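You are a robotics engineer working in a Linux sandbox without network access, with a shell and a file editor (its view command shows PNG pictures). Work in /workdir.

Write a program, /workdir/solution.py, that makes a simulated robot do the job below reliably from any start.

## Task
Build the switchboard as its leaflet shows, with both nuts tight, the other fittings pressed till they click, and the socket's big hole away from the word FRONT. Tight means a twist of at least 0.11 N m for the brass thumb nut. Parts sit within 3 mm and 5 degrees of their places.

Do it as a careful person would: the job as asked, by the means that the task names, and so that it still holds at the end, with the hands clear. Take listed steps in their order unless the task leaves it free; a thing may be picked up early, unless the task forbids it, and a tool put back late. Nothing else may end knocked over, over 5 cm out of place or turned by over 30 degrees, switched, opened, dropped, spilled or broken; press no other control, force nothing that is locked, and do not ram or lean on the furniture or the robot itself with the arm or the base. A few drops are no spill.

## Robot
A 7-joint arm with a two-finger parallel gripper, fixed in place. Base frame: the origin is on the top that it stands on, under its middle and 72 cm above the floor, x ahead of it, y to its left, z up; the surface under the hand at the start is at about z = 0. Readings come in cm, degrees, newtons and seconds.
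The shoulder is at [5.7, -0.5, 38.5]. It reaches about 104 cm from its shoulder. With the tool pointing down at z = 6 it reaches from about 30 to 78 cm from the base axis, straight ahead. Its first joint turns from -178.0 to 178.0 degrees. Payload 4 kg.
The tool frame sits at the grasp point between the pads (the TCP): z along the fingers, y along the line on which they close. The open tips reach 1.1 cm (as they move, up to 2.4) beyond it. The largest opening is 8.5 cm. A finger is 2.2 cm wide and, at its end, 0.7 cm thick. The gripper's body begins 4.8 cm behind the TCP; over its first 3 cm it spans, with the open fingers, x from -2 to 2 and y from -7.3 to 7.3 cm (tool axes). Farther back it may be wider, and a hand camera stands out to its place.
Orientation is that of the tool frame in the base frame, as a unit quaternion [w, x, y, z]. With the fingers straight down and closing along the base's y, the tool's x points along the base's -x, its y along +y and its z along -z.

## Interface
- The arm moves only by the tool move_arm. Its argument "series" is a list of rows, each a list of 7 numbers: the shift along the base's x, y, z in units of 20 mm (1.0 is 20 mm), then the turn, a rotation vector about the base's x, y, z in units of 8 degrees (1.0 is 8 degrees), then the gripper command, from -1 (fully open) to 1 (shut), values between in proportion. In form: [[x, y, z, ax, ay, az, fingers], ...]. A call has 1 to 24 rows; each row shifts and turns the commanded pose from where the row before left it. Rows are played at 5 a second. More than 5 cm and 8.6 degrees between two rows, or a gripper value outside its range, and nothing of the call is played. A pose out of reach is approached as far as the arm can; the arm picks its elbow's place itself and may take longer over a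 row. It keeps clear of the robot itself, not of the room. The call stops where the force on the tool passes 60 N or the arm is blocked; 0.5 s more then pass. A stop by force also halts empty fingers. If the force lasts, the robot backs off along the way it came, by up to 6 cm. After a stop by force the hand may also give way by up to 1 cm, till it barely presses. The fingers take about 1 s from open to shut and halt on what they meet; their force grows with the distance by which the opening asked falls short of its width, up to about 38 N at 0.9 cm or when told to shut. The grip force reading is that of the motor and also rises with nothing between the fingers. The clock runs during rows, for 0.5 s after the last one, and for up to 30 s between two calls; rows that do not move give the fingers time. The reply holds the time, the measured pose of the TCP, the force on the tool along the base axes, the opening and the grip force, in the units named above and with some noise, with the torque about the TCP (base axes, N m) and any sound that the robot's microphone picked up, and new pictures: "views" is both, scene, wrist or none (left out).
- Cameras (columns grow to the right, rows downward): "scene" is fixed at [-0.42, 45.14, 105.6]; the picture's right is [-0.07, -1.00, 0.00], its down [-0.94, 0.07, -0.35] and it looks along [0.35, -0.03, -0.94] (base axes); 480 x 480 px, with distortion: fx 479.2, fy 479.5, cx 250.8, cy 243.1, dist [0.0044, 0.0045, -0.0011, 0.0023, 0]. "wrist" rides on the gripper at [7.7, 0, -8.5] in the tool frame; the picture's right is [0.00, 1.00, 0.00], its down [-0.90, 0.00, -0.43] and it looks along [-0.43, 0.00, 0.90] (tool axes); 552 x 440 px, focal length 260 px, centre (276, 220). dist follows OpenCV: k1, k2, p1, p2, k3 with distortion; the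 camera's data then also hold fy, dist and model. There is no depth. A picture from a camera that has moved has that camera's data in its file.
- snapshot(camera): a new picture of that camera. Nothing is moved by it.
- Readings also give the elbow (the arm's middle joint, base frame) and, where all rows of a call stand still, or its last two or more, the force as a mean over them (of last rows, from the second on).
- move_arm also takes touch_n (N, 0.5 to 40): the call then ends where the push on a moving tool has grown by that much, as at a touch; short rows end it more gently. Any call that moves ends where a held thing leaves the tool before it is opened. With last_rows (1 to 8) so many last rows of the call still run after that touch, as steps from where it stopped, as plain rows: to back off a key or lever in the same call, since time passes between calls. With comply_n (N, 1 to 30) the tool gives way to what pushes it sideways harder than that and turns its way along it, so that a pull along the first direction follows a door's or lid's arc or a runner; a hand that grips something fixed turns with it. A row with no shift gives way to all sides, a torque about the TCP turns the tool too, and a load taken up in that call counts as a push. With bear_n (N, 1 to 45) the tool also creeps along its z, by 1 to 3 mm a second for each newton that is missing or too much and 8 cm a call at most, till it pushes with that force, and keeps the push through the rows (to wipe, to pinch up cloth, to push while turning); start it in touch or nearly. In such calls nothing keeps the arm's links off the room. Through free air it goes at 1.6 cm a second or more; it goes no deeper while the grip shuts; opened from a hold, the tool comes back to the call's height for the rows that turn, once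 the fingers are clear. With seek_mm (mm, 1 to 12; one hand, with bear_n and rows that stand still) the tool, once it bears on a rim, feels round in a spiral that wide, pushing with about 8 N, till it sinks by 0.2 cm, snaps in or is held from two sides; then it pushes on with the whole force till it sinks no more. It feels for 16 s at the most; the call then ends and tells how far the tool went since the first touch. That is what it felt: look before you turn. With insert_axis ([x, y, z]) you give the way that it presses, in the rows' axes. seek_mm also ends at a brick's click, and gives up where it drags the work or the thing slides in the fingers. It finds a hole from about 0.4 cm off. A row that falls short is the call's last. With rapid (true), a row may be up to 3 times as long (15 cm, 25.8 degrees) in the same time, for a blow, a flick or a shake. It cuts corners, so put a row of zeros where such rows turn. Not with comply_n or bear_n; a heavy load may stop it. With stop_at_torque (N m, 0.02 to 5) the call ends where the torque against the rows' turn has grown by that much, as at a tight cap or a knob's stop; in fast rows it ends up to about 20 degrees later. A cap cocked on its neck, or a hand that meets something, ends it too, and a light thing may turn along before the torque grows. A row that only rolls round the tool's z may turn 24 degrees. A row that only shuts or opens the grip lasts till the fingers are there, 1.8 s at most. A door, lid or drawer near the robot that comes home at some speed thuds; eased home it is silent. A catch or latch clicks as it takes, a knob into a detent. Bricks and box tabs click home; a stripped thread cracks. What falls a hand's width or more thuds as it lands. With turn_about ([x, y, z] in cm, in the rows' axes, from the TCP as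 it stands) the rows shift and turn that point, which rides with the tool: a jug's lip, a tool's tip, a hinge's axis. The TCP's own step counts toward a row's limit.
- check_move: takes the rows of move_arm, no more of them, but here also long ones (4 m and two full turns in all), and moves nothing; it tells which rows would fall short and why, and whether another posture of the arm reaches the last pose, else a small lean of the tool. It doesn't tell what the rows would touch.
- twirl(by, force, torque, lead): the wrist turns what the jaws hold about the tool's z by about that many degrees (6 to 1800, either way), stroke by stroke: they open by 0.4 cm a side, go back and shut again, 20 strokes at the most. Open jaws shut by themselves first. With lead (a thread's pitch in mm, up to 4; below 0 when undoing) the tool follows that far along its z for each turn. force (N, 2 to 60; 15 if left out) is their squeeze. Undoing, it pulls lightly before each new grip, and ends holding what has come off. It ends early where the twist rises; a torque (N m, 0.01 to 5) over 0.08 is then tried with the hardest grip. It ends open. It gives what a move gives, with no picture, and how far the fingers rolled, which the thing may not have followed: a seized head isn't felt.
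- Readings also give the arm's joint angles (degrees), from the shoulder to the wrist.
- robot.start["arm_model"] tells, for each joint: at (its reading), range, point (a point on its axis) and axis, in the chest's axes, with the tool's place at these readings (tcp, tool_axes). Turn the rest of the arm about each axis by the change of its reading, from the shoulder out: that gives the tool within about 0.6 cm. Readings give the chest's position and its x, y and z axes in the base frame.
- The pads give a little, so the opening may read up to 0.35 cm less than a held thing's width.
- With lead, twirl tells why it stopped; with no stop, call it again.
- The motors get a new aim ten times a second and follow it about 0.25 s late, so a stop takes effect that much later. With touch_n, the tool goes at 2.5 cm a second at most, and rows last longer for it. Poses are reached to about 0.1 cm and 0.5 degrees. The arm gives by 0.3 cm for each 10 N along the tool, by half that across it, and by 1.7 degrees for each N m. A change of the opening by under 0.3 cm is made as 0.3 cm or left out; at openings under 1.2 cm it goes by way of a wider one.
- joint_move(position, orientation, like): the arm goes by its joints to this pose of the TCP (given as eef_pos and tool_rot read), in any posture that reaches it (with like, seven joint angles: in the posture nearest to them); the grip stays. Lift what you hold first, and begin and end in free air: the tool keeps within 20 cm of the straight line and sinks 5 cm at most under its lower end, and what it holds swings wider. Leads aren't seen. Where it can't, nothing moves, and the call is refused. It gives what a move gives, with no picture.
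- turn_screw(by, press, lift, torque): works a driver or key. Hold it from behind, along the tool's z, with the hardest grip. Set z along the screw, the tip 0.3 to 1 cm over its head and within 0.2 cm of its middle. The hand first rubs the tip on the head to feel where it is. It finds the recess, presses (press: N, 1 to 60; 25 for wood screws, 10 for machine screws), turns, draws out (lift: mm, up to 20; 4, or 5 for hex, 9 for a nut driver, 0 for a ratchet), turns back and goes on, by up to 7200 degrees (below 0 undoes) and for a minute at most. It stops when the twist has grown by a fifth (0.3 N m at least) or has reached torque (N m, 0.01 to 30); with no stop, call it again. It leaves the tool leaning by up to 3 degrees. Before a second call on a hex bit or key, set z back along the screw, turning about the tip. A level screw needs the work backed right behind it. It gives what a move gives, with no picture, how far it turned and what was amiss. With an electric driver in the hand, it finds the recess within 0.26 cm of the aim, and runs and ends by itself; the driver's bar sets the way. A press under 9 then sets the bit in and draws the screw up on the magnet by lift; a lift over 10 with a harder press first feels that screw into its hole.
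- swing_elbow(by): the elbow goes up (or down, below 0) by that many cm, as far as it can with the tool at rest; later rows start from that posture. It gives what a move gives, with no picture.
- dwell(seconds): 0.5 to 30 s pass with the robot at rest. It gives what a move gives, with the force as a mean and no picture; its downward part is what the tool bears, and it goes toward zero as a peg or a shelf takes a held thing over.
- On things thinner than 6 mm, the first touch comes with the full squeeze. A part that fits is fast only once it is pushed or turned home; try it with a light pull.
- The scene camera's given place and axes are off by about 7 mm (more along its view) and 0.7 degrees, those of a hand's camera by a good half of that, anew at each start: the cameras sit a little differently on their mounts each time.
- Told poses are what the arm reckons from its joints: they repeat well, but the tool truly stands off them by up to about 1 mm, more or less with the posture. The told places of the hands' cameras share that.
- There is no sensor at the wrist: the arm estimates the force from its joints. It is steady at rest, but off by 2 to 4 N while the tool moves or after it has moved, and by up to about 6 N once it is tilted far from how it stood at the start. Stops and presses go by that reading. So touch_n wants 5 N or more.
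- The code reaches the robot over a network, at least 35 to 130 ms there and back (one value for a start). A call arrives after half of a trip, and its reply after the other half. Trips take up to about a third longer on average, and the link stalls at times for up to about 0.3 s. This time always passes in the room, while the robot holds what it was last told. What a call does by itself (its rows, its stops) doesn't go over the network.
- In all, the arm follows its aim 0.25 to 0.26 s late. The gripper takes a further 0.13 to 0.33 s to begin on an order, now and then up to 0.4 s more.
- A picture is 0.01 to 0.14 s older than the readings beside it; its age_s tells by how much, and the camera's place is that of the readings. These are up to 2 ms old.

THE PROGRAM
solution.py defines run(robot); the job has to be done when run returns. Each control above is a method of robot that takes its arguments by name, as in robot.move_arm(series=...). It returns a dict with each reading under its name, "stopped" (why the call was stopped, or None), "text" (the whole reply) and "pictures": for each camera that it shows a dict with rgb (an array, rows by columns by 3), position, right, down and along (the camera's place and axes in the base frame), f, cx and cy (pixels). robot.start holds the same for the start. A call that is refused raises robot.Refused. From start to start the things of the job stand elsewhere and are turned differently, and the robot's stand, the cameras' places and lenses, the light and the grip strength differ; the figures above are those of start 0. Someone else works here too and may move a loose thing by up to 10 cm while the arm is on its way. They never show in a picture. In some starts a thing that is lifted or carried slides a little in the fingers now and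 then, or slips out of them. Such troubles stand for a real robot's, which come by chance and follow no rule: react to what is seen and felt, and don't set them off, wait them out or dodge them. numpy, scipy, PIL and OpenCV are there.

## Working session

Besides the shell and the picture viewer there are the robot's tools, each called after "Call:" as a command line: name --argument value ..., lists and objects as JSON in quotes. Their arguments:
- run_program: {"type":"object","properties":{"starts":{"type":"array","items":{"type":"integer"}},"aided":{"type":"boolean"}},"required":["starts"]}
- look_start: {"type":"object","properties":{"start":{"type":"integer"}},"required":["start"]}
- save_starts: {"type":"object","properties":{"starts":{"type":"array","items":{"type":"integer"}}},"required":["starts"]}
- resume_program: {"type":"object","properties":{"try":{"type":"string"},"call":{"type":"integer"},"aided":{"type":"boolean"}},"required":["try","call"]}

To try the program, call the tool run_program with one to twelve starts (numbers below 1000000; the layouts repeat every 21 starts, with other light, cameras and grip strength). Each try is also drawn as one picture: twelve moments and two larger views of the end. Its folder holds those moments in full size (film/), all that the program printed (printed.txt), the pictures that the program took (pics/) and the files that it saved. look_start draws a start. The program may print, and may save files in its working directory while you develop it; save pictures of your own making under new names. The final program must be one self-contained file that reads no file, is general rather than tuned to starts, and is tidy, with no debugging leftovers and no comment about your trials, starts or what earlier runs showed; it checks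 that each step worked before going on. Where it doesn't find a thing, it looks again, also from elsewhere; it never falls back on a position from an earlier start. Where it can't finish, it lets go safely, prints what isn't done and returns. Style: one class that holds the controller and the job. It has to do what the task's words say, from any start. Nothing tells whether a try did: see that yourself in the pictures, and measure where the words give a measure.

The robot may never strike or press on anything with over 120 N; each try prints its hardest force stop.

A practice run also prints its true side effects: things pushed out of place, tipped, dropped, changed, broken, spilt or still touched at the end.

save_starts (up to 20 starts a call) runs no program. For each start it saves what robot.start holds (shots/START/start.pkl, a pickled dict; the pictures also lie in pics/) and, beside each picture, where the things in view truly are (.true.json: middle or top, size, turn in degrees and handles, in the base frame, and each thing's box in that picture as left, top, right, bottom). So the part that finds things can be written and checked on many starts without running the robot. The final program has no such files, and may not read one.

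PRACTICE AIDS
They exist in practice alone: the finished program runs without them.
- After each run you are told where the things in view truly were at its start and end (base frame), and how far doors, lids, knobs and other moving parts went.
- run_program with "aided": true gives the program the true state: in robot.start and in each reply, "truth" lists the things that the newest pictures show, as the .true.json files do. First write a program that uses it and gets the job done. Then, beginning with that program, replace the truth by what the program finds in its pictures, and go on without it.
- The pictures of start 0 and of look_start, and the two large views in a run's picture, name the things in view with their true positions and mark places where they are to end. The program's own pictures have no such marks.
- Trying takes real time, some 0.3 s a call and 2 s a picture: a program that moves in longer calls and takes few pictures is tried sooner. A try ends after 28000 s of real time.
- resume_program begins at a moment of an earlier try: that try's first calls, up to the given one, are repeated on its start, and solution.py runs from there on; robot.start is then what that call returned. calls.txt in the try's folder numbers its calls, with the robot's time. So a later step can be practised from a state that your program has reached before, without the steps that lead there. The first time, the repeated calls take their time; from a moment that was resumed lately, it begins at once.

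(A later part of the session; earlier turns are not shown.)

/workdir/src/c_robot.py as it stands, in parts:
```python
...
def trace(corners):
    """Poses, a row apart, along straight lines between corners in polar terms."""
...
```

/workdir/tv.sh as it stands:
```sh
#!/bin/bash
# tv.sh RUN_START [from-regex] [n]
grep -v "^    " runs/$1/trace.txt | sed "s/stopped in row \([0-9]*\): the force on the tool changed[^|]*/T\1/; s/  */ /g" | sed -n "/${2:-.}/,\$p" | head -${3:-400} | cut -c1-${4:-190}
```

Call:
run_program --starts '[128,129,130,131,132,133,134,135,136,137,138,139]' --aided true

```text
start 128: the program ran to its end; ended at 1140 s after 403 calls; force stops 0; side effects: none; picture: runs/032_start128/film.png
truly, at the start (base frame, cm): switchboard base middle [29.7, 32.5, 3.7], turned -89.0 degrees; grid frame middle [15.8, 30.6, 0.4], turned -102.0 degrees; terminal block middle [33.5, 60.7, 0.8], turned 175.0 degrees; brass thumb nut middle [24.6, 59.5, 0.5], turned -93.0 degrees; brass thumb nut middle [33.6, 2.7, 0.5], turned 40.0 degrees; rocker module middle [15.1, 62.0, 1.1], turned -56.0 degrees; rocker module middle [33.0, 75.2, 1.1], turned 49.0 degrees; rocker module middle [51.0, 7.3, 1.1], turned 25.0 degrees; fan regulator module middle [11.9, 73.1, 2.3], turned 11.0 degrees; red indicator module middle [40.1, 9.7, 1.1], turned 39.0 degrees; socket module middle [17.9, 50.9, 1.8], turned 142.0 degrees; black charger module middle [25.1, 65.3, 1.1], turned -90.0 degrees; cover plate middle [41.6, 28.8, 0.7], turned -90.0 degrees; regulator knob middle [42.7, 74.6, 0.8], turned -69.0 degrees
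truly, at the end (base frame, cm): switchboard base middle [29.9, 32.5, 3.7], turned -89.0 degrees; grid frame middle [29.8, 32.5, 6.0], turned -88.0 degrees; rocker module middle [29.7, 39.5, 6.2], turned -88.0 degrees; rocker module middle [29.7, 37.2, 6.2], turned 92.0 degrees; rocker module middle [29.6, 41.9, 6.2], turned -89.0 degrees; fan regulator module middle [29.8, 33.7, 6.5], turned -89.0 degrees; red indicator module middle [29.9, 30.1, 6.1], turned -89.0 degrees; socket module middle [30.0, 26.6, 6.0], turned -89.0 degrees; black charger module middle [30.1, 23.1, 6.0], turned -88.0 degrees; cover plate middle [29.8, 32.5, 7.1], turned -88.0 degrees; regulator knob middle [29.8, 33.7, 8.6], turned -67.0 degrees; switchboard leaflet middle [56.7, 40.4, 13.3], turned -88.0 degrees
The switchboard is built.
t 1140.4 calls 399

start 129: the program ran to its end; ended at 1049 s after 367 calls; force stops 0; side effects: none; picture: runs/032_start129/film.png
truly, at the start (base frame, cm): switchboard base middle [30.2, 28.1, 3.7], turned -90.0 degrees; grid frame middle [18.2, 28.4, 0.4], turned -85.0 degrees; terminal block middle [28.8, 75.6, 0.8], turned -150.0 degrees; brass thumb nut middle [32.0, 47.3, 0.5], turned 43.0 degrees; brass thumb nut middle [18.0, 9.3, 0.5], turned -58.0 degrees; rocker module middle [13.4, 69.2, 1.1], turned 38.0 degrees; rocker module middle [15.4, 48.8, 1.1], turned 73.0 degrees; rocker module middle [30.3, 5.5, 1.1], turned -99.0 degrees; fan regulator module middle [22.1, 60.5, 2.3], turned -80.0 degrees; red indicator module middle [37.0, 8.0, 1.1], turned -84.0 degrees; socket module middle [36.5, 60.2, 1.8], turned -97.0 degrees; black charger module middle [31.6, 52.9, 1.1], turned 81.0 degrees; cover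 plate middle [40.5, 32.4, 0.7], turned -90.0 degrees; regulator knob middle [29.7, 66.1, 0.8], turned -108.0 degrees; ball top middle [38.8, -7.2, 1.6], turned -90.0 degrees; steel thumb nut middle [34.8, -1.5, 0.5], turned -90.0 degrees
truly, at the end (base frame, cm): switchboard base middle [30.1, 28.2, 3.7], turned -90.0 degrees; grid frame middle [30.2, 28.2, 6.0], turned -91.0 degrees; rocker module middle [30.2, 32.9, 6.2], turned -91.0 degrees; rocker module middle [30.2, 35.2, 6.2], turned -91.0 degrees; rocker module middle [30.3, 37.6, 6.2], turned -91.0 degrees; fan regulator module middle [30.2, 29.3, 6.5], turned -91.0 degrees; red indicator module middle [30.1, 25.8, 6.1], turned -90.0 degrees; socket module middle [30.1, 22.3, 6.0], turned -90.0 degrees; black charger module middle [30.1, 18.8, 6.0], turned -91.0 degrees; cover plate middle [30.2, 28.2, 7.1], turned -90.0 degrees; regulator knob middle [30.2, 29.3, 8.6], turned -138.0 degrees; switchboard leaflet middle [55.6, 38.7, 13.3], turned -92.0 degrees; steel thumb nut middle [34.8, -1.5, 0.5], turned -90.0 degrees; steel thumb nut middle [28.8, -1.5, 0.5], turned -90.0 degrees
The switchboard is built.
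t 1049.2 calls 367

start 130: the program ran to its end; ended at 1057 s after 382 calls; force stops 0; side effects: none; picture: runs/032_start130/film.png
truly, at the start (base frame, cm): switchboard base middle [30.3, 25.0, 3.7], turned -90.0 degrees; grid frame middle [20.1, 25.2, 0.4], turned -87.0 degrees; terminal block middle [38.3, 55.9, 0.8], turned -68.0 degrees; brass thumb nut middle [26.8, 46.4, 0.5], turned -20.0 degrees; brass thumb nut middle [30.2, 4.9, 0.5], turned 171.0 degrees; rocker module middle [21.0, 47.8, 1.1], turned 34.0 degrees; rocker module middle [23.7, 72.2, 1.1], turned -38.0 degrees; rocker module middle [52.4, 5.2, 1.1], turned -97.0 degrees; fan regulator module middle [47.4, 59.4, 2.3], turned 67.0 degrees; red indicator module middle [41.5, 10.8, 1.1], turned 74.0 degrees; socket module middle [19.1, 57.6, 1.8], turned 124.0 degrees; black charger module middle [14.9, 67.7, 1.1], turned 29.0 degrees; cover plate middle [39.8, 32.0, 0.7], turned -87.0 degrees; regulator knob middle [10.7, 32.4, 0.8], turned -99.0 degrees; ball top middle [38.8, -12.2, 1.6], turned -90.0 degrees; steel thumb nut middle [34.8, -6.5, 0.5], turned -90.0 degrees
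truly, at the end (base frame, cm): switchboard base middle [30.3, 25.0, 3.7], turned -90.0 degrees; grid frame middle [30.4, 25.0, 6.0], turned -90.0 degrees; rocker module middle [30.3, 32.1, 6.2], turned -89.0 degrees; rocker module middle [30.4, 29.7, 6.2], turned -90.0 degrees; rocker module middle [30.3, 34.4, 6.2], turned -90.0 degrees; fan regulator module middle [30.4, 26.2, 6.5], turned 90.0 degrees; red indicator module middle [30.4, 22.7, 6.1], turned -90.0 degrees; socket module middle [30.4, 19.1, 6.0], turned -90.0 degrees; black charger module middle [30.4, 15.6, 6.0], turned -90.0 degrees; cover plate middle [30.4, 25.0, 7.1], turned -90.0 degrees; regulator knob middle [30.4, 26.2, 8.6], turned -155.0 degrees; switchboard leaflet middle [58.2, 32.1, 13.3], turned -90.0 degrees
Setback: the rocker slipped out of the fingers.
The switchboard is built.
t 1056.6 calls 382

start 131: the program ran to its end; ended at 1102 s after 395 calls; force stops 0; side effects: none; picture: runs/032_start131/film.png
truly, at the start (base frame, cm): switchboard base middle [30.3, 40.0, 3.7], turned -90.0 degrees; grid frame middle [20.7, 42.8, 0.4], turned -90.0 degrees; terminal block middle [39.7, 57.9, 0.8], turned -126.0 degrees; brass thumb nut middle [11.2, 51.8, 0.5], turned 169.0 degrees; brass thumb nut middle [10.9, 27.3, 0.5], turned -76.0 degrees; rocker module middle [19.9, 64.8, 1.1], turned 78.0 degrees; rocker module middle [15.4, 73.6, 1.1], turned 92.0 degrees; rocker module middle [40.0, 11.0, 1.1], turned 168.0 degrees; fan regulator module middle [7.9, 41.2, 2.3], turned -150.0 degrees; red indicator module middle [32.8, 16.9, 1.1], turned -134.0 degrees; socket module middle [34.7, 76.2, 1.8], turned -118.0 degrees; black charger module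 middle [30.9, 68.3, 1.1], turned -164.0 degrees; cover plate middle [43.2, 35.2, 0.7], turned -89.0 degrees; regulator knob middle [20.3, 81.2, 0.8], turned 85.0 degrees
truly, at the end (base frame, cm): switchboard base middle [30.3, 40.0, 3.7], turned -90.0 degrees; grid frame middle [30.3, 40.0, 6.0], turned -90.0 degrees; rocker module middle [30.3, 44.7, 6.2], turned -90.0 degrees; rocker module middle [30.3, 47.1, 6.2], turned 90.0 degrees; rocker module middle [30.3, 49.4, 6.2], turned -90.0 degrees; fan regulator module middle [30.3, 41.2, 6.5], turned -90.0 degrees; red indicator module middle [30.3, 37.7, 6.1], turned -90.0 degrees; socket module middle [30.3, 34.1, 6.0], turned -89.0 degrees; black charger module middle [30.3, 30.6, 6.0], turned 90.0 degrees; cover plate middle [30.3, 40.0, 7.1], turned -90.0 degrees; regulator knob middle [30.3, 41.2, 8.6], turned 56.0 degrees; switchboard leaflet middle [57.9, 51.5, 13.3], turned -90.0 degrees; steel thumb nut middle [28.8, 8.5, 0.5], turned -90.0 degrees; steel thumb nut middle [34.8, 8.5, 0.5], turned -90.0 degrees; shaft sleeve middle [30.8, 2.5, 1.7], turned -90.0 degrees; dust washer middle [22.3, 3.5, 0.6], turned -90.0 degrees
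Setback: the socket slipped out of the fingers.
Setback: the charger slipped out of the fingers.
The switchboard is built.
t 1101.9 calls 395

start 132: the program ran to its end; ended at 1075 s after 363 calls; force stops 0; side effects: none; picture: runs/032_start132/film.png
truly, at the start (base frame, cm): switchboard base middle [26.0, 28.6, 3.7], turned -93.0 degrees; grid frame middle [14.0, 26.7, 0.4], turned -90.0 degrees; terminal block middle [3.1, 56.3, 0.8], turned 2.0 degrees; brass thumb nut middle [10.0, 45.2, 0.5], turned -76.0 degrees; brass thumb nut middle [19.9, 4.2, 0.5], turned -17.0 degrees; rocker module middle [23.4, 62.1, 1.1], turned -165.0 degrees; rocker module middle [31.6, 72.9, 1.1], turned 179.0 degrees; rocker module middle [51.9, 13.9, 1.1], turned -18.0 degrees; fan regulator module middle [25.8, 54.2, 2.3], turned 160.0 degrees; red indicator module middle [31.9, 8.6, 1.1], turned -84.0 degrees; socket module middle [33.0, 56.7, 1.8], turned -96.0 degrees; black charger module middle [5.1, 37.6, 1.1], turned -134.0 degrees; cover plate middle [35.8, 30.0, 0.7], turned -90.0 degrees; regulator knob middle [25.2, 68.9, 0.8], turned -60.0 degrees; steel thumb nut middle [29.8, -1.5, 0.5], turned -90.0 degrees; ball top middle [33.8, -7.2, 1.6], turned -90.0 degrees
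truly, at the end (base frame, cm): switchboard base middle [26.0, 28.3, 3.7], turned -93.0 degrees; grid frame middle [26.1, 28.4, 6.0], turned -92.0 degrees; rocker module middle [26.3, 35.4, 6.2], turned -92.0 degrees; rocker module middle [26.2, 33.1, 6.2], turned 88.0 degrees; rocker module middle [26.4, 37.8, 6.2], turned -92.0 degrees; fan regulator module middle [26.1, 29.6, 6.5], turned 88.0 degrees; red indicator module middle [26.0, 26.0, 6.1], turned 88.0 degrees; socket module middle [25.8, 22.5, 6.0], turned -92.0 degrees; black charger module middle [25.7, 19.0, 6.0], turned -92.0 degrees; cover plate middle [26.1, 28.4, 7.1], turned -92.0 degrees; regulator knob middle [26.1, 29.6, 8.6], turned -93.0 degrees; switchboard leaflet middle [51.8, 47.2, 13.3], turned -86.0 degrees
The switchboard is built.
t 1074.8 calls 363

start 133: the program ran to its end; ended at 1033 s after 370 calls; force stops 0; side effects: none; picture: runs/032_start133/film.png
truly, at the start (base frame, cm): switchboard base middle [30.2, -25.7, 3.7], turned 178.0 degrees; grid frame middle [31.2, -15.5, 0.4], turned 179.0 degrees; terminal block middle [68.6, -38.9, 0.8], turned 50.0 degrees; brass thumb nut middle [57.1, -21.8, 0.5], turned 88.0 degrees; brass thumb nut middle [9.8, -15.5, 0.5], turned 153.0 degrees; rocker module middle [51.5, -28.5, 1.1], turned -122.0 degrees; rocker module middle [10.8, -36.4, 1.1], turned -156.0 degrees; fan regulator module middle [72.3, -15.2, 2.3], turned -52.0 degrees; red indicator module middle [4.6, -25.5, 1.1], turned -132.0 degrees; socket module middle [60.5, -11.0, 1.8], turned 62.0 degrees; black charger module middle [59.6, -36.3, 1.1], turned -173.0 degrees; cover plate middle [29.5, -36.9, 0.7], turned -177.0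 degrees; regulator knob middle [62.9, -24.6, 0.8], turned -153.0 degrees; switchboard leaflet middle [39.3, -52.1, 13.3], turned -180.0 degrees
truly, at the end (base frame, cm): switchboard base middle [30.2, -25.7, 3.7], turned 178.0 degrees; grid frame middle [30.2, -25.7, 6.0], turned 178.0 degrees; rocker module middle [34.9, -25.9, 6.2], turned 178.0 degrees; rocker module middle [37.2, -26.0, 6.2], turned 178.0 degrees; rocker module middle [39.6, -26.0, 6.2], turned -2.0 degrees; fan regulator module middle [31.4, -25.8, 6.5], turned -1.0 degrees; red indicator module middle [27.8, -25.7, 6.1], turned -2.0 degrees; socket module middle [24.3, -25.6, 6.0], turned 178.0 degrees; black charger module middle [20.8, -25.4, 6.0], turned 178.0 degrees; cover plate middle [30.2, -25.7, 7.1], turned 178.0 degrees; regulator knob middle [31.4, -25.8, 8.6], turned 175.0 degrees; switchboard leaflet middle [39.3, -52.1, 13.3], turned -180.0 degrees
The switchboard is built.
t 1032.5 calls 370

start 134: the program ran to its end; ended at 1021 s after 374 calls; force stops 0; side effects: none; picture: runs/032_start134/film.png
truly, at the start (base frame, cm): switchboard base middle [30.5, 37.5, 3.7], turned -93.0 degrees; grid frame middle [16.6, 35.4, 0.4], turned -85.0 degrees; terminal block middle [20.6, 64.3, 0.8], turned -62.0 degrees; brass thumb nut middle [23.3, 57.0, 0.5], turned 17.0 degrees; brass thumb nut middle [24.0, 13.8, 0.5], turned -105.0 degrees; rocker module middle [22.2, 76.0, 1.1], turned 110.0 degrees; rocker module middle [30.7, 68.3, 1.1], turned -75.0 degrees; rocker module middle [37.1, 9.3, 1.1], turned -30.0 degrees; fan regulator module middle [40.0, 56.4, 2.3], turned -109.0 degrees; red indicator module middle [51.5, 12.6, 1.1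], turned -63.0 degrees; socket module middle [39.0, 65.1, 1.8], turned -72.0 degrees; black charger module middle [16.9, 54.0, 1.1], turned -14.0 degrees; cover plate middle [41.5, 36.3, 0.7], turned -89.0 degrees; regulator knob middle [52.4, 70.2, 0.8], turned -18.0 degrees; steel thumb nut middle [34.8, 3.5, 0.5], turned -90.0 degrees; ball top middle [38.8, -2.2, 1.6], turned -90.0 degrees
truly, at the end (base frame, cm): switchboard base middle [30.5, 37.5, 3.7], turned -93.0 degrees; grid frame middle [30.5, 37.4, 6.0], turned -93.0 degrees; rocker module middle [30.8, 42.1, 6.2], turned 86.0 degrees; rocker module middle [31.0, 44.4, 6.2], turned -93.0 degrees; rocker module middle [31.1, 46.8, 6.2], turned 86.0 degrees; fan regulator module middle [30.6, 38.6, 6.5], turned -93.0 degrees; red indicator module middle [30.4, 35.1, 6.1], turned -93.0 degrees; socket module middle [30.2, 31.5, 6.0], turned -94.0 degrees; black charger module middle [30.0, 28.0, 6.0], turned -93.0 degrees; cover plate middle [30.5, 37.4, 7.1], turned -93.0 degrees; regulator knob middle [30.6, 38.6, 8.6], turned -19.0 degrees; switchboard leaflet middle [57.1, 40.2, 13.3], turned -88.0 degrees; steel thumb nut middle [28.8, 3.5, 0.5], turned -90.0 degrees; steel thumb nut middle [34.8, 3.5, 0.5], turned -90.0 degrees
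The switchboard is built.
t 1020.9 calls 374

start 135: the program ran to its end; ended at 991 s after 353 calls; force stops 0; side effects: none; picture: runs/032_start135/film.png
truly, at the start (base frame, cm): switchboard base middle [24.9, 38.4, 3.7], turned -89.0 degrees; grid frame middle [15.3, 35.0, 0.4], turned -90.0 degrees; terminal block middle [7.6, 29.4, 0.8], turned -140.0 degrees; brass thumb nut middle [24.2, 64.3, 0.5], turned -173.0 degrees; brass thumb nut middle [26.3, 18.3, 0.5], turned -33.0 degrees; rocker module middle [35.0, 84.7, 1.1], turned 30.0 degrees; rocker module middle [24.5, 75.0, 1.1], turned -1.0 degrees; rocker module middle [36.2, 14.3, 1.1], turned 71.0 degrees; fan regulator module middle [34.4, 62.6, 2.3], turned 80.0 degrees; red indicator module middle [38.2, 5.2, 1.1], turned 87.0 degrees; socket module middle [7.4, 65.1, 1.8], turned -150.0 degrees; black charger module middle [5.8, 55.8, 1.1], turned 58.0 degrees; cover plate middle [37.7, 41.9, 0.7], turned -92.0 degrees; regulator knob middle [4.9, 43.2, 0.8], turned 174.0 degrees
truly, at the end (base frame, cm): switchboard base middle [25.0, 38.3, 3.7], turned -89.0 degrees; grid frame middle [25.0, 38.3, 6.0], turned -89.0 degrees; rocker module middle [24.9, 43.0, 6.2], turned 91.0 degrees; rocker module middle [24.9, 45.3, 6.2], turned -89.0 degrees; rocker module middle [24.8, 47.7, 6.2], turned -88.0 degrees; fan regulator module middle [25.0, 39.5, 6.5], turned 91.0 degrees; red indicator module middle [25.1, 35.9, 6.1], turned -89.0 degrees; socket module middle [25.1, 32.4, 6.0], turned -89.0 degrees; black charger module middle [25.2, 28.9, 6.0], turned -89.0 degrees; cover plate middle [25.0, 38.3, 7.1], turned -89.0 degrees; regulator knob middle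 [25.0, 39.5, 8.6], turned 145.0 degrees; switchboard leaflet middle [53.3, 35.2, 13.3], turned -90.0 degrees; steel thumb nut middle [23.8, 3.5, 0.5], turned -90.0 degrees; steel thumb nut middle [29.8, 3.5, 0.5], turned -90.0 degrees
The switchboard is built.
t 991.3 calls 353

start 136: the program ran to its end; ended at 1073 s after 372 calls; force stops 0; side effects: none; picture: runs/032_start136/film.png
truly, at the start (base frame, cm): switchboard base middle [31.6, 25.3, 3.7], turned -88.0 degrees; grid frame middle [20.2, 28.2, 0.4], turned -90.0 degrees; terminal block middle [32.1, 68.7, 0.8], turned -77.0 degrees; brass thumb nut middle [23.1, 45.6, 0.5], turned -73.0 degrees; brass thumb nut middle [27.7, 4.2, 0.5], turned -75.0 degrees; rocker module middle [27.0, 65.2, 1.1], turned -84.0 degrees; rocker module middle [39.2, 56.4, 1.1], turned -50.0 degrees; rocker module middle [16.9, 8.9, 1.1], turned -43.0 degrees; fan regulator module middle [17.2, 46.3, 2.3], turned -90.0 degrees; red indicator module middle [43.8, 1.5, 1.1], turned -17.0 degrees; socket module middle [47.6, 59.6, 1.8], turned 141.0 degrees; black charger module middle [26.8, 52.5, 1.1], turned 75.0 degrees; cover plate middle [42.1, 28.2, 0.7], turned -88.0 degrees; regulator knob middle [42.1, 71.0, 0.8], turned -179.0 degrees
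truly, at the end (base frame, cm): switchboard base middle [31.5, 25.3, 3.7], turned -88.0 degrees; grid frame middle [31.5, 25.3, 6.0], turned -88.0 degrees; rocker module middle [31.3, 30.0, 6.2], turned -88.0 degrees; rocker module middle [31.2, 32.3, 6.2], turned -88.0 degrees; rocker module middle [31.1, 34.7, 6.2], turned -88.0 degrees; fan regulator module middle [31.5, 26.5, 6.5], turned -88.0 degrees; red indicator module middle [31.6, 22.9, 6.1], turned -88.0 degrees; socket module middle [31.7, 19.4, 6.0], turned -88.0 degrees; black charger module middle [31.9, 15.9, 6.0], turned -87.0 degrees; cover plate middle [31.5, 25.3, 7.1], turned -87.0 degrees; regulator knob middle [31.5, 26.5, 8.6], turned 123.0 degrees; switchboard leaflet middle [56.9, 32.0, 13.3], turned -90.0 degrees
Setback: the charger slipped out of the fingers.
The switchboard is built.
t 1073.2 calls 372

start 137: the program ran to its end; ended at 1084 s after 395 calls; force stops 0; side effects: none; picture: runs/032_start137/film.png
truly, at the start (base frame, cm): switchboard base middle [30.2, 35.1, 3.7], turned -87.0 degrees; grid frame middle [19.8, 33.9, 0.4], turned -93.0 degrees; terminal block middle [11.3, 54.0, 0.8], turned -177.0 degrees; brass thumb nut middle [22.5, 54.9, 0.5], turned 176.0 degrees; brass thumb nut middle [13.2, 22.7, 0.5], turned -95.0 degrees; rocker module middle [16.5, 61.0, 1.1], turned 0.0 degrees; rocker module middle [13.8, 73.8, 1.1], turned -80.0 degrees; rocker module middle [32.9, 13.9, 1.1], turned 44.0 degrees; fan regulator module middle [42.5, 75.8, 2.3], turned 60.0 degrees; red indicator module middle [48.6, 10.1, 1.1], turned 71.0 degrees; socket module middle [39.6, 62.1, 1.8], turned -49.0 degrees; black charger module middle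 [31.9, 59.0, 1.1], turned -100.0 degrees; cover plate middle [40.9, 32.7, 0.7], turned -92.0 degrees; regulator knob middle [13.0, 37.9, 0.8], turned 105.0 degrees; switchboard leaflet middle [57.5, 46.4, 13.3], turned -90.0 degrees
truly, at the end (base frame, cm): switchboard base middle [30.2, 35.1, 3.7], turned -87.0 degrees; grid frame middle [30.1, 35.1, 6.0], turned -87.0 degrees; rocker module middle [29.8, 42.1, 6.2], turned -87.0 degrees; rocker module middle [29.9, 39.8, 6.2], turned -87.0 degrees; rocker module middle [29.7, 44.5, 6.2], turned 93.0 degrees; fan regulator module middle [30.1, 36.3, 6.5], turned 92.0 degrees; red indicator module middle [30.2, 32.7, 6.1], turned -87.0 degrees; socket module middle [30.4, 29.2, 6.0], turned -88.0 degrees; black charger module middle [30.6, 25.7, 6.0], turned -87.0 degrees; cover plate middle [30.1, 35.1, 7.1], turned -87.0 degrees; regulator knob middle [30.1, 36.3, 8.6], turned 77.0 degrees; switchboard leaflet middle [57.5, 46.4, 13.3], turned -90.0 degrees; steel thumb nut middle [28.8, 3.5, 0.5], turned -90.0 degrees; steel thumb nut middle [34.8, 3.5, 0.5], turned -90.0 degrees
The switchboard is built.
t 1083.5 calls 395

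start 138: the program ran to its end; ended at 1086 s after 364 calls; force stops 0; side effects: none; picture: runs/032_start138/film.png
truly, at the start (base frame, cm): switchboard base middle [30.5, 3.7, 3.7], turned -88.0 degrees; grid frame middle [20.5, 6.1, 0.4], turned -94.0 degrees; terminal block middle [17.5, 28.2, 0.8], turned 5.0 degrees; brass thumb nut middle [30.5, 24.4, 0.5], turned -90.0 degrees; brass thumb nut middle [16.8, -15.3, 0.5], turned -99.0 degrees; rocker module middle [19.9, 35.5, 1.1], turned -63.0 degrees; rocker module middle [35.4, 47.7, 1.1], turned 108.0 degrees; rocker module middle [39.6, -17.6, 1.1], turned -158.0 degrees; red indicator module middle [20.5, -22.1, 1.1], turned 83.0 degrees; socket module middle [51.0, 39.3, 1.8], turned 127.0 degrees; black charger module middle [45.7, 50.3, 1.1], turned 111.0 degrees; cover plate middle [40.2, 6.9, 0.7], turned -89.0 degrees; regulator knob middle [25.2, 23.9, 0.8], turned -62.0 degrees; switchboard leaflet middle [56.3, 5.9, 13.3], turned -92.0 degrees
truly, at the end (base frame, cm): switchboard base middle [30.5, 4.1, 3.7], turned -88.0 degrees; grid frame middle [30.5, 4.0, 6.0], turned -88.0 degrees; rocker module middle [30.2, 11.1, 6.2], turned -88.0 degrees; rocker module middle [30.3, 8.7, 6.2], turned -88.0 degrees; rocker module middle [30.1, 13.4, 6.2], turned 92.0 degrees; fan regulator module middle [30.4, 5.2, 6.5], turned -88.0 degrees; red indicator module middle [30.6, 1.7, 6.1], turned -88.0 degrees; socket module middle [30.7, -1.8, 6.0], turned -87.0 degrees; black charger module middle [30.8, -5.4, 6.0], turned 92.0 degrees; cover plate middle [30.5, 4.0, 7.1], turned -88.0 degrees; regulator knob middle [30.4, 5.2, 8.6], turned -118.0 degrees; switchboard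 leaflet middle [56.3, 5.9, 13.3], turned -92.0 degrees
The switchboard is built.
t 1085.4 calls 364

start 139: the program ran to its end; ended at 1103 s after 396 calls; force stops 0; side effects: none; picture: runs/032_start139/film.png
truly, at the start (base frame, cm): switchboard base middle [27.8, 32.0, 3.7], turned -82.0 degrees; grid frame middle [8.1, 41.2, 0.4], turned 53.0 degrees; terminal block middle [40.9, 63.1, 0.8], turned 12.0 degrees; brass thumb nut middle [25.7, 52.1, 0.5], turned -108.0 degrees; brass thumb nut middle [16.1, 18.7, 0.5], turned -57.0 degrees; rocker module middle [23.9, 58.2, 1.1], turned 28.0 degrees; rocker module middle [31.3, 54.4, 1.1], turned -85.0 degrees; rocker module middle [48.6, 7.3, 1.1], turned -121.0 degrees; fan regulator module middle [40.1, 50.9, 2.3], turned -107.0 degrees; red indicator module middle [32.9, 4.8, 1.1], turned 113.0 degrees; socket module middle [20.3, 69.9, 1.8], turned 101.0 degrees; black charger module middle [25.1, 76.7, 1.1], turned 1.0 degrees; cover plate middle [40.3, 31.5, 0.7], turned -88.0 degrees; regulator knob middle [51.1, 69.1, 0.8], turned 124.0 degrees; switchboard leaflet middle [56.3, 38.0, 13.3], turned -88.0 degrees
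truly, at the end (base frame, cm): switchboard base middle [27.7, 32.0, 3.7], turned -82.0 degrees; grid frame middle [27.8, 32.0, 6.0], turned -82.0 degrees; rocker module middle [27.1, 36.7, 6.2], turned -82.0 degrees; rocker module middle [26.8, 39.0, 6.2], turned -82.0 degrees; rocker module middle [26.5, 41.3, 6.2], turned -82.0 degrees; fan regulator module middle [27.6, 33.2, 6.5], turned -82.0 degrees; red indicator module middle [28.1, 29.7, 6.1], turned -82.0 degrees; socket module middle [28.6, 26.2, 6.0], turned -82.0 degrees; black charger module middle [29.0, 22.7, 6.0], turned -82.0 degrees; cover plate middle [27.8, 32.0, 7.1], turned -82.0 degrees; regulator knob middle [27.6, 33.2, 8.6], turned 132.0 degrees; switchboard leaflet middle [56.3, 38.0, 13.3], turned -88.0 degrees
The switchboard is built.
t 1102.5 calls 396
```

```bash
cd /workdir; cat fin.py; python3 fin.py $(cd runs; ls -d 031_* 032_*) | cut -c1-260
```

```text
import pickle,sys
for r in sys.argv[1:]:
    L=pickle.load(open(f'runs/{r}/calls.pkl','rb')); T={}
    for n,k,o in L:
        for t in o.get('truth') or []: T[t['name']]=t
    print(r, ' '.join(f"{k[:6]}:{t['centre'][2]}" for k,t in T.items() if 1.5<t['centre'][2]<9.5))
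031_start116 switch:3.7 grid f:6.0 termin:2.4 brass :6.8 rocker:6.2 fan re:6.5 red in:6.1 socket:6.0 black :6.0 cover :7.1 regula:8.6 ball t:1.6 shaft :1.7
031_start117 switch:3.7 grid f:6.0 termin:2.4 brass :6.8 rocker:6.2 fan re:6.5 socket:6.0 black :6.0 cover :7.1 regula:8.6 red in:6.1 ball t:1.6 arcade:3.2 shaft :1.7 joysti:3.8
031_start118 switch:3.7 grid f:6.0 termin:2.4 brass :6.8 rocker:6.2 fan re:6.5 red in:6.1 socket:6.0 black :6.0 cover :7.1 regula:8.6 ball t:1.6 shaft :1.7 joysti:3.8
031_start119 switch:3.7 grid f:6.0 termin:2.4 brass :6.8 rocker:6.2 fan re:6.5 red in:6.1 socket:6.0 black :6.0 cover :7.1 regula:8.6 ball t:1.6 shaft :1.7
031_start120 switch:3.7 grid f:6.0 termin:2.4 brass :6.8 rocker:6.2 fan re:6.5 red in:6.1 socket:6.0 black :6.0 cover :7.1 regula:8.6 joysti:3.8 shaft :1.7 ball t:1.6 arcade:3.2
031_start121 switch:3.7 grid f:6.0 termin:2.4 brass :6.8 rocker:6.2 fan re:6.5 red in:6.1 socket:6.0 black :6.0 cover :7.1 regula:8.6 ball t:1.6 joysti:3.8 shaft :1.7
031_start122 switch:3.7 grid f:6.0 termin:2.4 brass :6.8 rocker:6.2 fan re:6.5 red in:6.1 socket:6.0 black :6.0 cover :7.1 regula:8.6 ball t:1.6
031_start123 switch:3.7 grid f:6.0 termin:2.4 brass :6.8 rocker:6.2 fan re:6.5 red in:6.1 socket:6.0 black :6.0 cover :7.1 regula:8.6 ball t:1.6
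031_start124 switch:3.7 grid f:6.0 termin:2.4 brass :6.8 rocker:6.2 fan re:6.5 red in:6.1 socket:6.0 black :6.0 cover :7.1 regula:8.6 ball t:1.6 shaft :1.7 arcade:3.2 batter:1.7 yellow:4.6
031_start125 switch:3.7 grid f:6.0 termin:2.4 brass :6.8 rocker:6.2 fan re:6.5 red in:6.1 socket:6.0 black :6.0 cover :7.1 regula:8.6 ball t:1.6 shaft :1.7
031_start126 switch:3.7 grid f:6.0 termin:2.4 brass :6.8 rocker:6.2 red in:6.1 socket:6.0 black :6.0 cover :7.1 fan re:6.5 regula:8.6 ball t:1.6 joysti:3.8 shaft :1.7
031_start127 switch:3.7 grid f:6.0 termin:2.4 brass :6.8 rocker:6.2 fan re:6.5 red in:6.1 socket:6.0 black :6.0 cover :7.1 regula:8.6 ball t:1.6 shaft :1.7
032_start128 switch:3.7 grid f:6.0 termin:2.4 brass :6.8 rocker:6.2 fan re:6.5 red in:6.1 socket:6.0 black :6.0 cover :7.1 regula:8.6 ball t:1.6 shaft :1.7
032_start129 switch:3.7 grid f:6.0 termin:2.4 brass :6.8 rocker:6.2 fan re:6.5 red in:6.1 socket:6.0 black :6.0 cover :7.1 regula:8.6 ball t:1.6 shaft :1.7
032_start130 switch:3.7 grid f:6.0 termin:2.4 brass :6.8 rocker:6.2 fan re:6.5 red in:6.1 socket:6.0 black :6.0 cover :7.1 regula:8.6 ball t:1.6 shaft :1.7
032_start131 switch:3.7 grid f:6.0 termin:2.4 brass :6.8 rocker:6.2 fan re:6.5 red in:6.1 socket:6.0 black :6.0 cover :7.1 regula:8.6 ball t:1.6 shaft :1.7 joysti:3.8
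032_start132 switch:3.7 grid f:6.0 termin:2.4 brass :6.8 rocker:6.2 fan re:6.5 red in:6.1 socket:6.0 black :6.0 cover :7.1 regula:8.6 ball t:1.6
032_start133 switch:3.7 grid f:6.0 termin:2.4 brass :6.8 rocker:6.2 fan re:6.5 red in:6.1 socket:6.0 black :6.0 cover :7.1 regula:8.6 ball t:1.6 shaft :1.7
032_start134 switch:3.7 grid f:6.0 termin:2.4 brass :6.8 rocker:6.2 fan re:6.5 red in:6.1 socket:6.0 black :6.0 cover :7.1 regula:8.6 ball t:1.6 joysti:3.8 shaft :1.7
032_start135 switch:3.7 grid f:6.0 termin:2.4 brass :6.8 rocker:6.2 fan re:6.5 red in:6.1 socket:6.0 black :6.0 cover :7.1 regula:8.6 ball t:1.6 joysti:3.8 shaft :1.7
032_start136 switch:3.7 grid f:6.0 termin:2.4 brass :6.8 rocker:6.2 fan re:6.5 red in:6.1 socket:6.0 black :6.0 cover :7.1 regula:8.6 ball t:1.6 shaft :1.7
032_start137 switch:3.7 grid f:6.0 termin:2.4 brass :6.8 rocker:6.2 fan re:6.5 red in:6.1 socket:6.0 black :6.0 cover :7.1 regula:8.6 ball t:1.6 joysti:3.8 shaft :1.7
032_start138 switch:3.7 grid f:6.0 termin:2.4 brass :6.8 rocker:6.2 red in:6.1 socket:6.0 black :6.0 cover :7.1 regula:8.6 fan re:6.5 shaft :1.7 ball t:1.6 joysti:3.8
032_start139 switch:3.7 grid f:6.0 termin:2.4 brass :6.8 rocker:6.2 fan re:6.5 red in:6.1 socket:6.0 black :6.0 cover :7.1 regula:8.6 ball t:1.6 shaft :1.7 joysti:3.8
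```

```bash
cd /workdir; cat > an.py <<'EOF'
"""an.py RUNPREFIX: unusual events per try"""
import sys, glob, re
for f in sorted(glob.glob(f'runs/{sys.argv[1]}*/trace.txt')):
    out = []
    for sec in open(f).read().split('===== ')[1:]:
        kind = sec[2:5]; ev = []
        for tag, pat, norm in (('rec0', r'recognise\(\) -> None', 0), ('take0', r'take\(\) -> False', 0), ('search', r' search\(', 0), ('ins0', r'insert\(\) -> False', 0), ('seek', r"'seek_mm'", 0),
                               ('press', r' press\(', 1), ('pop', r'heard:[^|]*pop', 0), ('thud', r'heard:[^|]*thud', 0), ('trav0', r'travel\(\) -> False', 2), ('down', r'plan_set_down', 2), ('find', 'find_assembly', 0), ('!!', r'!! ', 0), ('jm', r'#\d+ joint', 0), ('blocked', 'blocked', 0), ('look', 'measure_hold', 2), ('oor', 'out of reach \(|fell short', 0)):
            n = len(re.findall(pat, sec))
            if n > norm: ev.append(f'{tag}{n}' if n > 1 else tag)
        if ev: out.append(f"{kind}:{','.join(ev)}")
    print(f[5:-10], *out)
EOF
python3 -W ignore an.py 031; python3 -W ignore an.py 032
```

```text
031_start116
031_start117 ter:rec0,take0 nut:seek
031_start118 roc:down4
031_start119 roc:down3 kno:seek
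031_start120 ter:rec0,take0 nut:seek roc:down3
031_start121 roc:down3 roc:down3
031_start122 roc:down3 cha:down3
031_start123 roc:down4 roc:down4
031_start124 ter:search,!! roc:down3 roc:search,!! ind:search,thud,down20,!!2 soc:seek cha:seek
031_start125 roc:search,!! ind:trav03,down5
031_start126
031_start127
032_start128 roc:trav04,down5 roc:trav03,down4 ind:search,trav04,down5
032_start129 ind:down3
032_start130 nut:rec0,take0,search roc:search,thud,down3,!!
032_start131 soc:search,thud,!! cha:search,seek,down4,!!
032_start132 ter:seek roc:jm
032_start133 reg:take0
032_start134 nut:rec0,take0 roc:down4
032_start135 ter:rec0,take0
032_start136 cha:search,thud,!!
032_start137 nut:search
032_start138 roc:jm roc:rec0,take0
032_start139 nut:rec0,take0 roc:down4 roc:down3
```

```bash
cd /workdir; ./tv.sh 031_start117 "=== ('terminal" 26 170; ./tv.sh 032_start130 "=== ('nut', -12" 34 170;  ./tv.sh 032_start137 "=== ('nut', 12" 24 170; grep -A45 "=== ('indicator" runs/032_start128/trace.txt | grep -v "^    " | cut -c1-210
```

```text
===== ('terminal', 0) t=40.4
#14 t40 plan_grasp() -> grasp[72. 35. 3. -3. 7. 23.] fin1 p-8 sk0 w5.4 c8 
#17 t59 travel() -> True P[17.22 29.49 9.8 ][-3. 7. 22.] q[ 72 40 1 124 6 23 17] 
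#17 t59 recognise() -> terminal[17.35 28.26 0.75] y4.5 up1.00 ag0.69 tr1.17 
#17 t59 plan_grasp() -> grasp[71. 35. 3. -3. 7. 23.] fin1 p-8 sk0 w5.4 c2 
 #20 move_ {'touch_n': 10} z2.96 F[-0.1, 0.0, 1.8] w7.03 
#23 t68 take() -> False w7.03 
#23 t68 plan_grasp() -> grasp[71. 35. 3. -3. 7. 23.] fin1 p-8 sk0 w5.4 c2 
#25 t70 travel() -> True P[17.25 29.46 9.8 ][-3. 7. 22.] q[ 73 40 2 124 5 23 19] 
#25 t70 take_stock([1], [17.35 28.26 0.75], 14) -> None 
#25 t70 recognise() -> None 
#25 t70 plan_grasp() -> grasp[78. 31. 3. -2. 8. 12.] fin1 p-8 sk0 w5.4 c3 
#27 t73 travel() -> True P[12.32 26.61 9.8 ][-2. 8. 11.] q[ 80 38 2 132 1 18 11] 
#27 t73 recognise() -> terminal[12.3 25.42 0.75] y-0.3 up1.00 ag0.68 tr1.14 
#27 t73 plan_grasp() -> grasp[78. 31. 3. -2. 8. 12.] fin1 p-8 sk0 w5.4 c2 
 #30 move_ {'touch_n': 10} z2.93 F[0.3, -0.1, 1.6] w7.03 
#32 t79 take() -> True w5.4 [0.17 0. 2.97] rot[-7.97 0. -0. ]
#34 t84 travel() -> True P[30.65 3.75 11.16][ 1. 8. -6.] q[ 16 35 11 136 -21 19 15] 
#34 t84 measure_hold(pic) -> True [ 0.03 -0.02 2.97] rot[-8.24 -0.09 -0. ] terminal[30.37 3.83 9.06] y-88.6 up1.00 ag0.75 tr1.14
#34 t84 follow_assembly([1]) -> True base[30.45 3.74 3.7 ] y-88.4 up1.00 ag0.66 tr1.08
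 #36 move_ {'touch_n': 10} z5.68 F[0.3, -0.3, 1.1] w5.4 
#38 t91 settle(P[30.85 3.73 5.64][ 1. 8. -6.]) -> None err[ 0.03 -0.03 -0.03][-0.1 0.45 -0.1 ]
 #39 move_ {'touch_n': 7} z4.71 F[1.0, 0.5, 1.5] w5.4 T5
#39 t92 insert() -> True left[0.01 0.01 0.12]
 #40 move_ {'touch_n': 20} z4.58 F[-0.2, 0.4, 0.8] w5.4 heard: snap | T6
#42 t97 press_home() -> True 
===== ('nut', -12.4) t=95.6
#48 t96 plan_grasp() -> grasp[ 61. 53. 3. 7. 4. -61.] fin1 p-8 sk0 w2.1 c2 
#50 t100 travel() -> True P[28.09 46.42 9.61][ 7. 4. -60.] q[ 50 54 -18 88 11 44 -70] 
#50 t100 recognise() -> nut[26.89 46.42 0.45] y0.1 up1.00 ag0.68 tr1.24 
#50 t100 plan_grasp() -> grasp[ 61. 53. 3. 7. 4. -61.] fin1 p-8 sk0 w2.1 c1 
 #53 move_ {'touch_n': 10} z2.68 F[0.4, -0.6, 1.0] w3.72 
#55 t106 take() -> True w1.95 [-0.04 0. 2.73] rot[-7.97 -0. -0. ]
#57 t110 travel() -> True P[30.87 37.47 11.2 ][ 6. 5. -52.] q[ 40 48 -18 100 12 40 -63] 
#57 t110 measure_hold(pic) -> True [-0.08 -0.03 2.71] rot[-7.57 -0. -0. ] nut[30.59 37.49 8.95] y179.7 up1.00 ag0.73 tr1.24
#57 t110 follow_assembly([1]) -> True base[30.36 25.11 3.7 ] y-89.9 up1.00 ag0.62 tr0.95 grid[30.42 25.1 6. ] y-89.8 up1.00 ag0.67 tr1.20
 #59 move_ {'touch_n': 10} z10.46 F[0.2, -2.2, 0.0] w1.95 
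#61 t114 settle(P[30.78 37.48 10.42][ 6. 5. -52.]) -> None err[ 0.02 -0.05 0.01][-0.22 0.32 0.18]
 #62 move_ {'touch_n': 7} z9.56 F[-0.2, -2.6, 4.5] w1.95 
#62 t116 insert() -> True left[ 0.02 -0.01 0.04]
#65 t120 settle(P[30.35 37.49 9.53][ 0. 0. -57.]) -> None err[-0.01 -0.06 -0.02][-0.11 -0. 0.16]
 #66 twirl {} z9.19 F[0.6, -1.0, -0.5] w2.96 fingers rolled: 870.0 | strokes: 6
 #68 twirl {} z9.06 F[-0.4, -2.1, -1.0] w2.96 fingers rolled: 900.0 | strokes: 6
 #70 twirl {} z9.08 F[0.5, -1.3, -1.2] w2.96 fingers rolled: 412.0 | strokes: 5 | stopped: the twist at the wrist rose to the torque asked for
#72 t309 tighten(P[30.78 37.48 9.52][ 6. 5. -52.]) -> True 
#72 t309 complete(nut, -12.4, 0) -> None 
===== ('nut', 12.4) t=308.8
#74 t315 travel() -> True P[31.66 5.66 19.5 ][ 0. 0. -102.] q[ 38 19 33 138 -22 28 -77] 
#76 t318 travel() -> True P[26.77 15.44 17.38][ -18. 9. -118.] q[ 88 31 41 135 -2 28 -108] 
#76 t318 follow_assembly([2]) -> True base[30.37 24.96 3.7 ] y-89.8 up1.00 ag0.44 tr0.95 grid[30.45 25.07 6. ] y-89.7 up1.00 ag0.60 tr1.20
#76 t318 take_stock([2], [30.3 4.83 0. ], 24) -> None 
#76 t318 search(nut) -> None 
#76 t318 plan_grasp() -> grasp[ 0. 32. 3. 8. 14. -31.] fin1 p-16 sk0 w2.1 c5 
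#78 t325 travel() -> True P[32.48 3.61 9.49][ 8. 14. -29.] q[ -6 42 -6 128 -9 25 -21] 
#78 t325 recognise() -> nut[30.36 4.96 0.45] y-0.4 up1.00 ag0.63 tr1.18 
#78 t325 plan_grasp() -> grasp[ 1. 32. 3. 8. 14. -31.] fin1 p-16 sk0 w2.1 c2 
 #81 move_ {'touch_n': 10} z2.73 F[0.8, -2.5, 0.7] w3.63 
#84 t334 take() -> False w3.67 
#84 t334 plan_grasp() -> grasp[ 1. 32. 3. 8. 14. -31.] fin1 p-16 sk0 w2.1 c2 
#86 t336 travel() -> True P[32.52 3.69 9.49][ 8. 14. -29.] q[ -6 42 -6 128 -9 25 -21] 
===== ('nut', 12.4) t=315.0
#75 t318 travel() -> True P[33.82 35.88 19.5 ][ 0. 0. -52.] q[ 56 34 6 102 -5 44 -48] 
#77 t321 travel() -> True P[23.63 40.41 19.5 ][ 0. 0. -36.] q[ 65 33 -2 105 2 42 -38] 
#77 t321 follow_assembly([2]) -> True base[30.35 35.05 3.7 ] y-87.5 up1.00 ag0.56 tr1.07 grid[30.35 35.05 6. ] y-87.4 up1.00 ag0.65 tr1.47
#77 t321 take_stock([2], [35.91 40.07 0. ], 24) -> None 
#79 t325 travel() -> True P[18.34 41.15 19.5 ][ 0. 0. -13.] q[ 66 33 -11 106 9 42 -21] 
#81 t328 travel() -> True P[ 8.44 42.73 19.5 ][0. 0. 3.] q[ 73 34 -19 107 15 42 -11] 
#81 t328 follow_assembly([2]) -> True base[30.38 35.06 3.7 ] y-87.4 up1.00 ag0.63 tr1.07 grid[30.36 35.03 6. ] y-87.3 up1.00 ag0.70 tr1.47
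#81 t328 take_stock([2], [15.31 49.12 0. ], 24) -> None 
#83 t334 travel() -> True P[47.82 53.8 19.5 ][ 0. 0. -22.] q[ 51 63 -3 39 3 77 -23] 
#85 t336 travel() -> True P[39.13 58.95 19.5 ][ 0. 0. -1.] q[58 63 -8 42 8 76 -4] 
#85 t336 follow_assembly([2]) -> True base[30.28 35.02 3.7 ] y-87.4 up1.00 ag0.67 tr1.07 grid[30.31 35.02 6. ] y-87.4 up1.00 ag0.53 tr1.47
#85 t336 take_stock([2], [48.74 61.63 0. ], 24) -> None 
#87 t341 travel() -> True P[28. 64.08 19.5 ][ 0. 0. -11.] q[ 69 63 -8 42 7 76 -14] 
#89 t343 travel() -> True P[14.46 67.65 19.5 ][ 0. 0. -23.] q[ 81 64 -7 40 7 77 -26] 
#89 t343 follow_assembly([2]) -> True base[30.4 35. 3.7] y-87.4 up1.00 ag0.53 tr1.07 grid[30.33 35.06 6. ] y-87.3 up1.00 ag0.64 tr1.47
#89 t343 take_stock([2], [25.08 72.53 0. ], 24) -> None 
#91 t350 travel() -> True P[21.58 22.4 19.5 ][ 0. 0. -115.] q[ 73 18 22 136 -15 28 -98] 
#93 t355 travel() -> True P[10.17 25.88 17.38][ -16. 13. -129.] q[ 86 29 -16 130 36 42 -163] 
#93 t355 follow_assembly([2]) -> True base[30.37 35.01 3.7 ] y-87.4 up1.00 ag0.63 tr1.07 grid[30.37 35.03 6. ] y-87.3 up1.00 ag0.64 tr1.47
#93 t355 take_stock([2], [19.68 19.72 0. ], 24) -> None 
#93 t355 search(nut) -> None 
#93 t355 plan_grasp() -> grasp[ 61. 31. 3. 8. 14. -30.] fin1 p-16 sk0 w2.1 c5 
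#95 t362 travel() -> True P[15.56 23.96 9.49][ 8. 14. -29.] q[ 29 51 -42 128 45 32 -75] 
===== ('indicator', 2.35) t=795.4
#213 t795 plan_grasp() -> grasp[18. 39.  2. -3.  7. 21.] fin0 p-8 sk0 w4.5 c201 
#215 t800 travel() -> True P[40.32  9.85  9.38][-3.  7. 21.] q[ 26  43  10 117  -9  28  30] 
#215 t800 recognise() -> indicator[40.31  9.85  1.1 ] y-140.6 up0.05 ag0.60 tr1.11 
#215 t800 plan_grasp() -> grasp[18. 39.  2. -3.  7. 21.] fin0 p-8 sk0 w4.5 c201 
  #218 move_ {'touch_n': 10} z2.38 F[0.2, 0.7, 2.6] w6.08 
#220 t807 take() -> True w4.46 [2.89 0.   0.99] rot[-57.08  -0.     0.  ]
#220 t807 plan_set_down(2.35) -> P[49.65  7.26  2.38][-4.  7. 28.] 
#222 t809 travel() -> True P[49.65  7.26  4.88][-4.  7. 28.] q[ 18  54  10 100  -8  34  35] 
  #223 move_ {'touch_n': 7} z2.38 F[-0.7, 0.3, 4.2] w4.46 
#225 t814 plan_grasp() -> grasp[  -2.   33.    3.   16.  -18. -138.] fin0 p-24 sk0 w4.5 c130 
#225 t814 unwind() -> False q[19 50 10 99 -7 38 34]
#225 t814 travel() -> False P[46.84  4.9   9.18][  17.  -17. -134.] q[19 50 10 99 -7 38 34] c80 max[ 42  71  54 132  72  38  66] end[-38  71 -52 126 -53 -35 -66] room8@27/28 elbow[ 38. -25.  50.]
#225 t814 plan_grasp() -> grasp[ -12.   33.    3.   30.  -15. -116.] fin0 p-33 sk12 w4.5 c183 
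#225 t814 unwind() -> False q[19 50 10 99 -7 38 34]
#225 t814 travel() -> False P[46.64  3.49  8.55][  31.  -11. -110.] q[19 50 10 99 -7 38 34] c79 max[ 58  82  60 131  75  38  38] end[-52  82 -60 126 -54 -32 -38] room3@27/28 elbow[ 31. -33.  42.]
#225 t814 plan_grasp() -> grasp[ 9. 44.  2. -0. -0. 31.] fin0 p0 sk0 w4.5 c203 
#227 t821 travel() -> True P[49.43  7.07  9.32][-0. -0. 31.] q[ 13  45   6 108  -9  27  39] 
#227 t821 recognise() -> indicator[50.37  7.85  1.1 ] y-140.1 up0.05 ag0.72 tr1.23 
#227 t821 plan_grasp() -> grasp[ 9. 44.  2. -0. -0. 31.] fin0 p0 sk0 w4.5 c202 
  #230 move_ {'touch_n': 10} z2.26 F[1.4, 1.7, 2.7] w6.08 
#232 t828 take() -> True w4.46 [3.   0.   1.27] rot[-57.22  -0.    -0.  ]
#232 t828 plan_set_down(2.35) -> P[16.55 37.51  2.27][ 0. -0. 26.] 
#234 t835 travel() -> True P[16.55 37.51  4.77][ 0. -0. 26.] q[ 74  49   0 117  -1  14  27] 
  #235 move_ {'touch_n': 7} z2.26 F[1.0, -0.4, 4.2] w4.46 
#237 t840 plan_grasp() -> grasp[  67.   31.    3.    9.  -13. -147.] fin0 p-16 sk0 w4.5 c134 
  #240 swing q[ 74  35   0 110   0  35  26]
#240 t845 unwind() -> True q[ 74  35   0 110   0  35  26]
#240 t845 travel() -> False P[16.95 35.25  9.58][   9.  -13. -145.] q[ 74  35   0 110   0  35  26] c77 max[ 74  63  43 135  67  33  82] end[ 36  63 -43 131 -54 -33 -82] room17@24/25 elbow[37. 22. 56.]
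#240 t845 plan_grasp() -> grasp[74. 39.  2. -0. -0. 26.] fin0 p0 sk0 w4.5 c201 
#242 t849 travel() -> True P[16.55 37.5   9.32][-0. -0. 26.] q[ 74  42   0 118   1  20  25] 
#242 t849 recognise() -> indicator[16.52 38.71  1.1 ] y-80.1 up0.05 ag0.75 tr1.31 
#242 t849 plan_grasp() -> grasp[74. 39.  2.  0.  0. 26.] fin0 p0 sk0 w4.5 c201 
  #245 move_ {'touch_n': 10} z2.39 F[0.7, 2.0, 0.9] w6.08 
#247 t857 take() -> True w4.54 [2.95 0.   1.39] rot[-57.22  -0.    -0.  ]
#247 t857 plan_set_down(2.35) -> P[15.51 37.93  2.39][ -0.  -0. -36.] 
#249 t861 travel() -> True P[15.51 37.93  4.89][ -0.  -0. -36.] q[ 83  49  10 118 -29  16  -8] 
  #250 move_ {'touch_n': 7} z2.4 F[0.8, 1.4, 1.4] w4.54 
#252 t866 plan_grasp() -> grasp[ 85.  32.   3. -11. -11. 135.] fin0 p-16 sk0 w4.5 c141 
#255 t874 travel() -> True P[13.61 36.33  9.26][-12. -11. 132.] q[107  43  27 134  56  -8  75] 
#255 t874 recognise() -> indicator[16.41 38.73  1.09] y-139.4 up0.05 ag0.92 tr1.50 
#255 t874 plan_grasp() -> grasp[ 85.  32.   3. -11. -11. 136.] fin0 p-16 sk0 w4.5 c135 
  #258 move_ {'touch_n': 10} z2.86 F[0.4, 1.0, 0.8] w6.08 
#260 t881 take() -> True w4.46 [-2.72  0.    2.72] rot[54.17  0.   -0.  ]
#260 t881 plan_set_down(2.35) -> P[10.33 38.39  3.46][71. -6. 85.] 
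  #263 swing q[ 80  36  -8 110   8  35 113]
```

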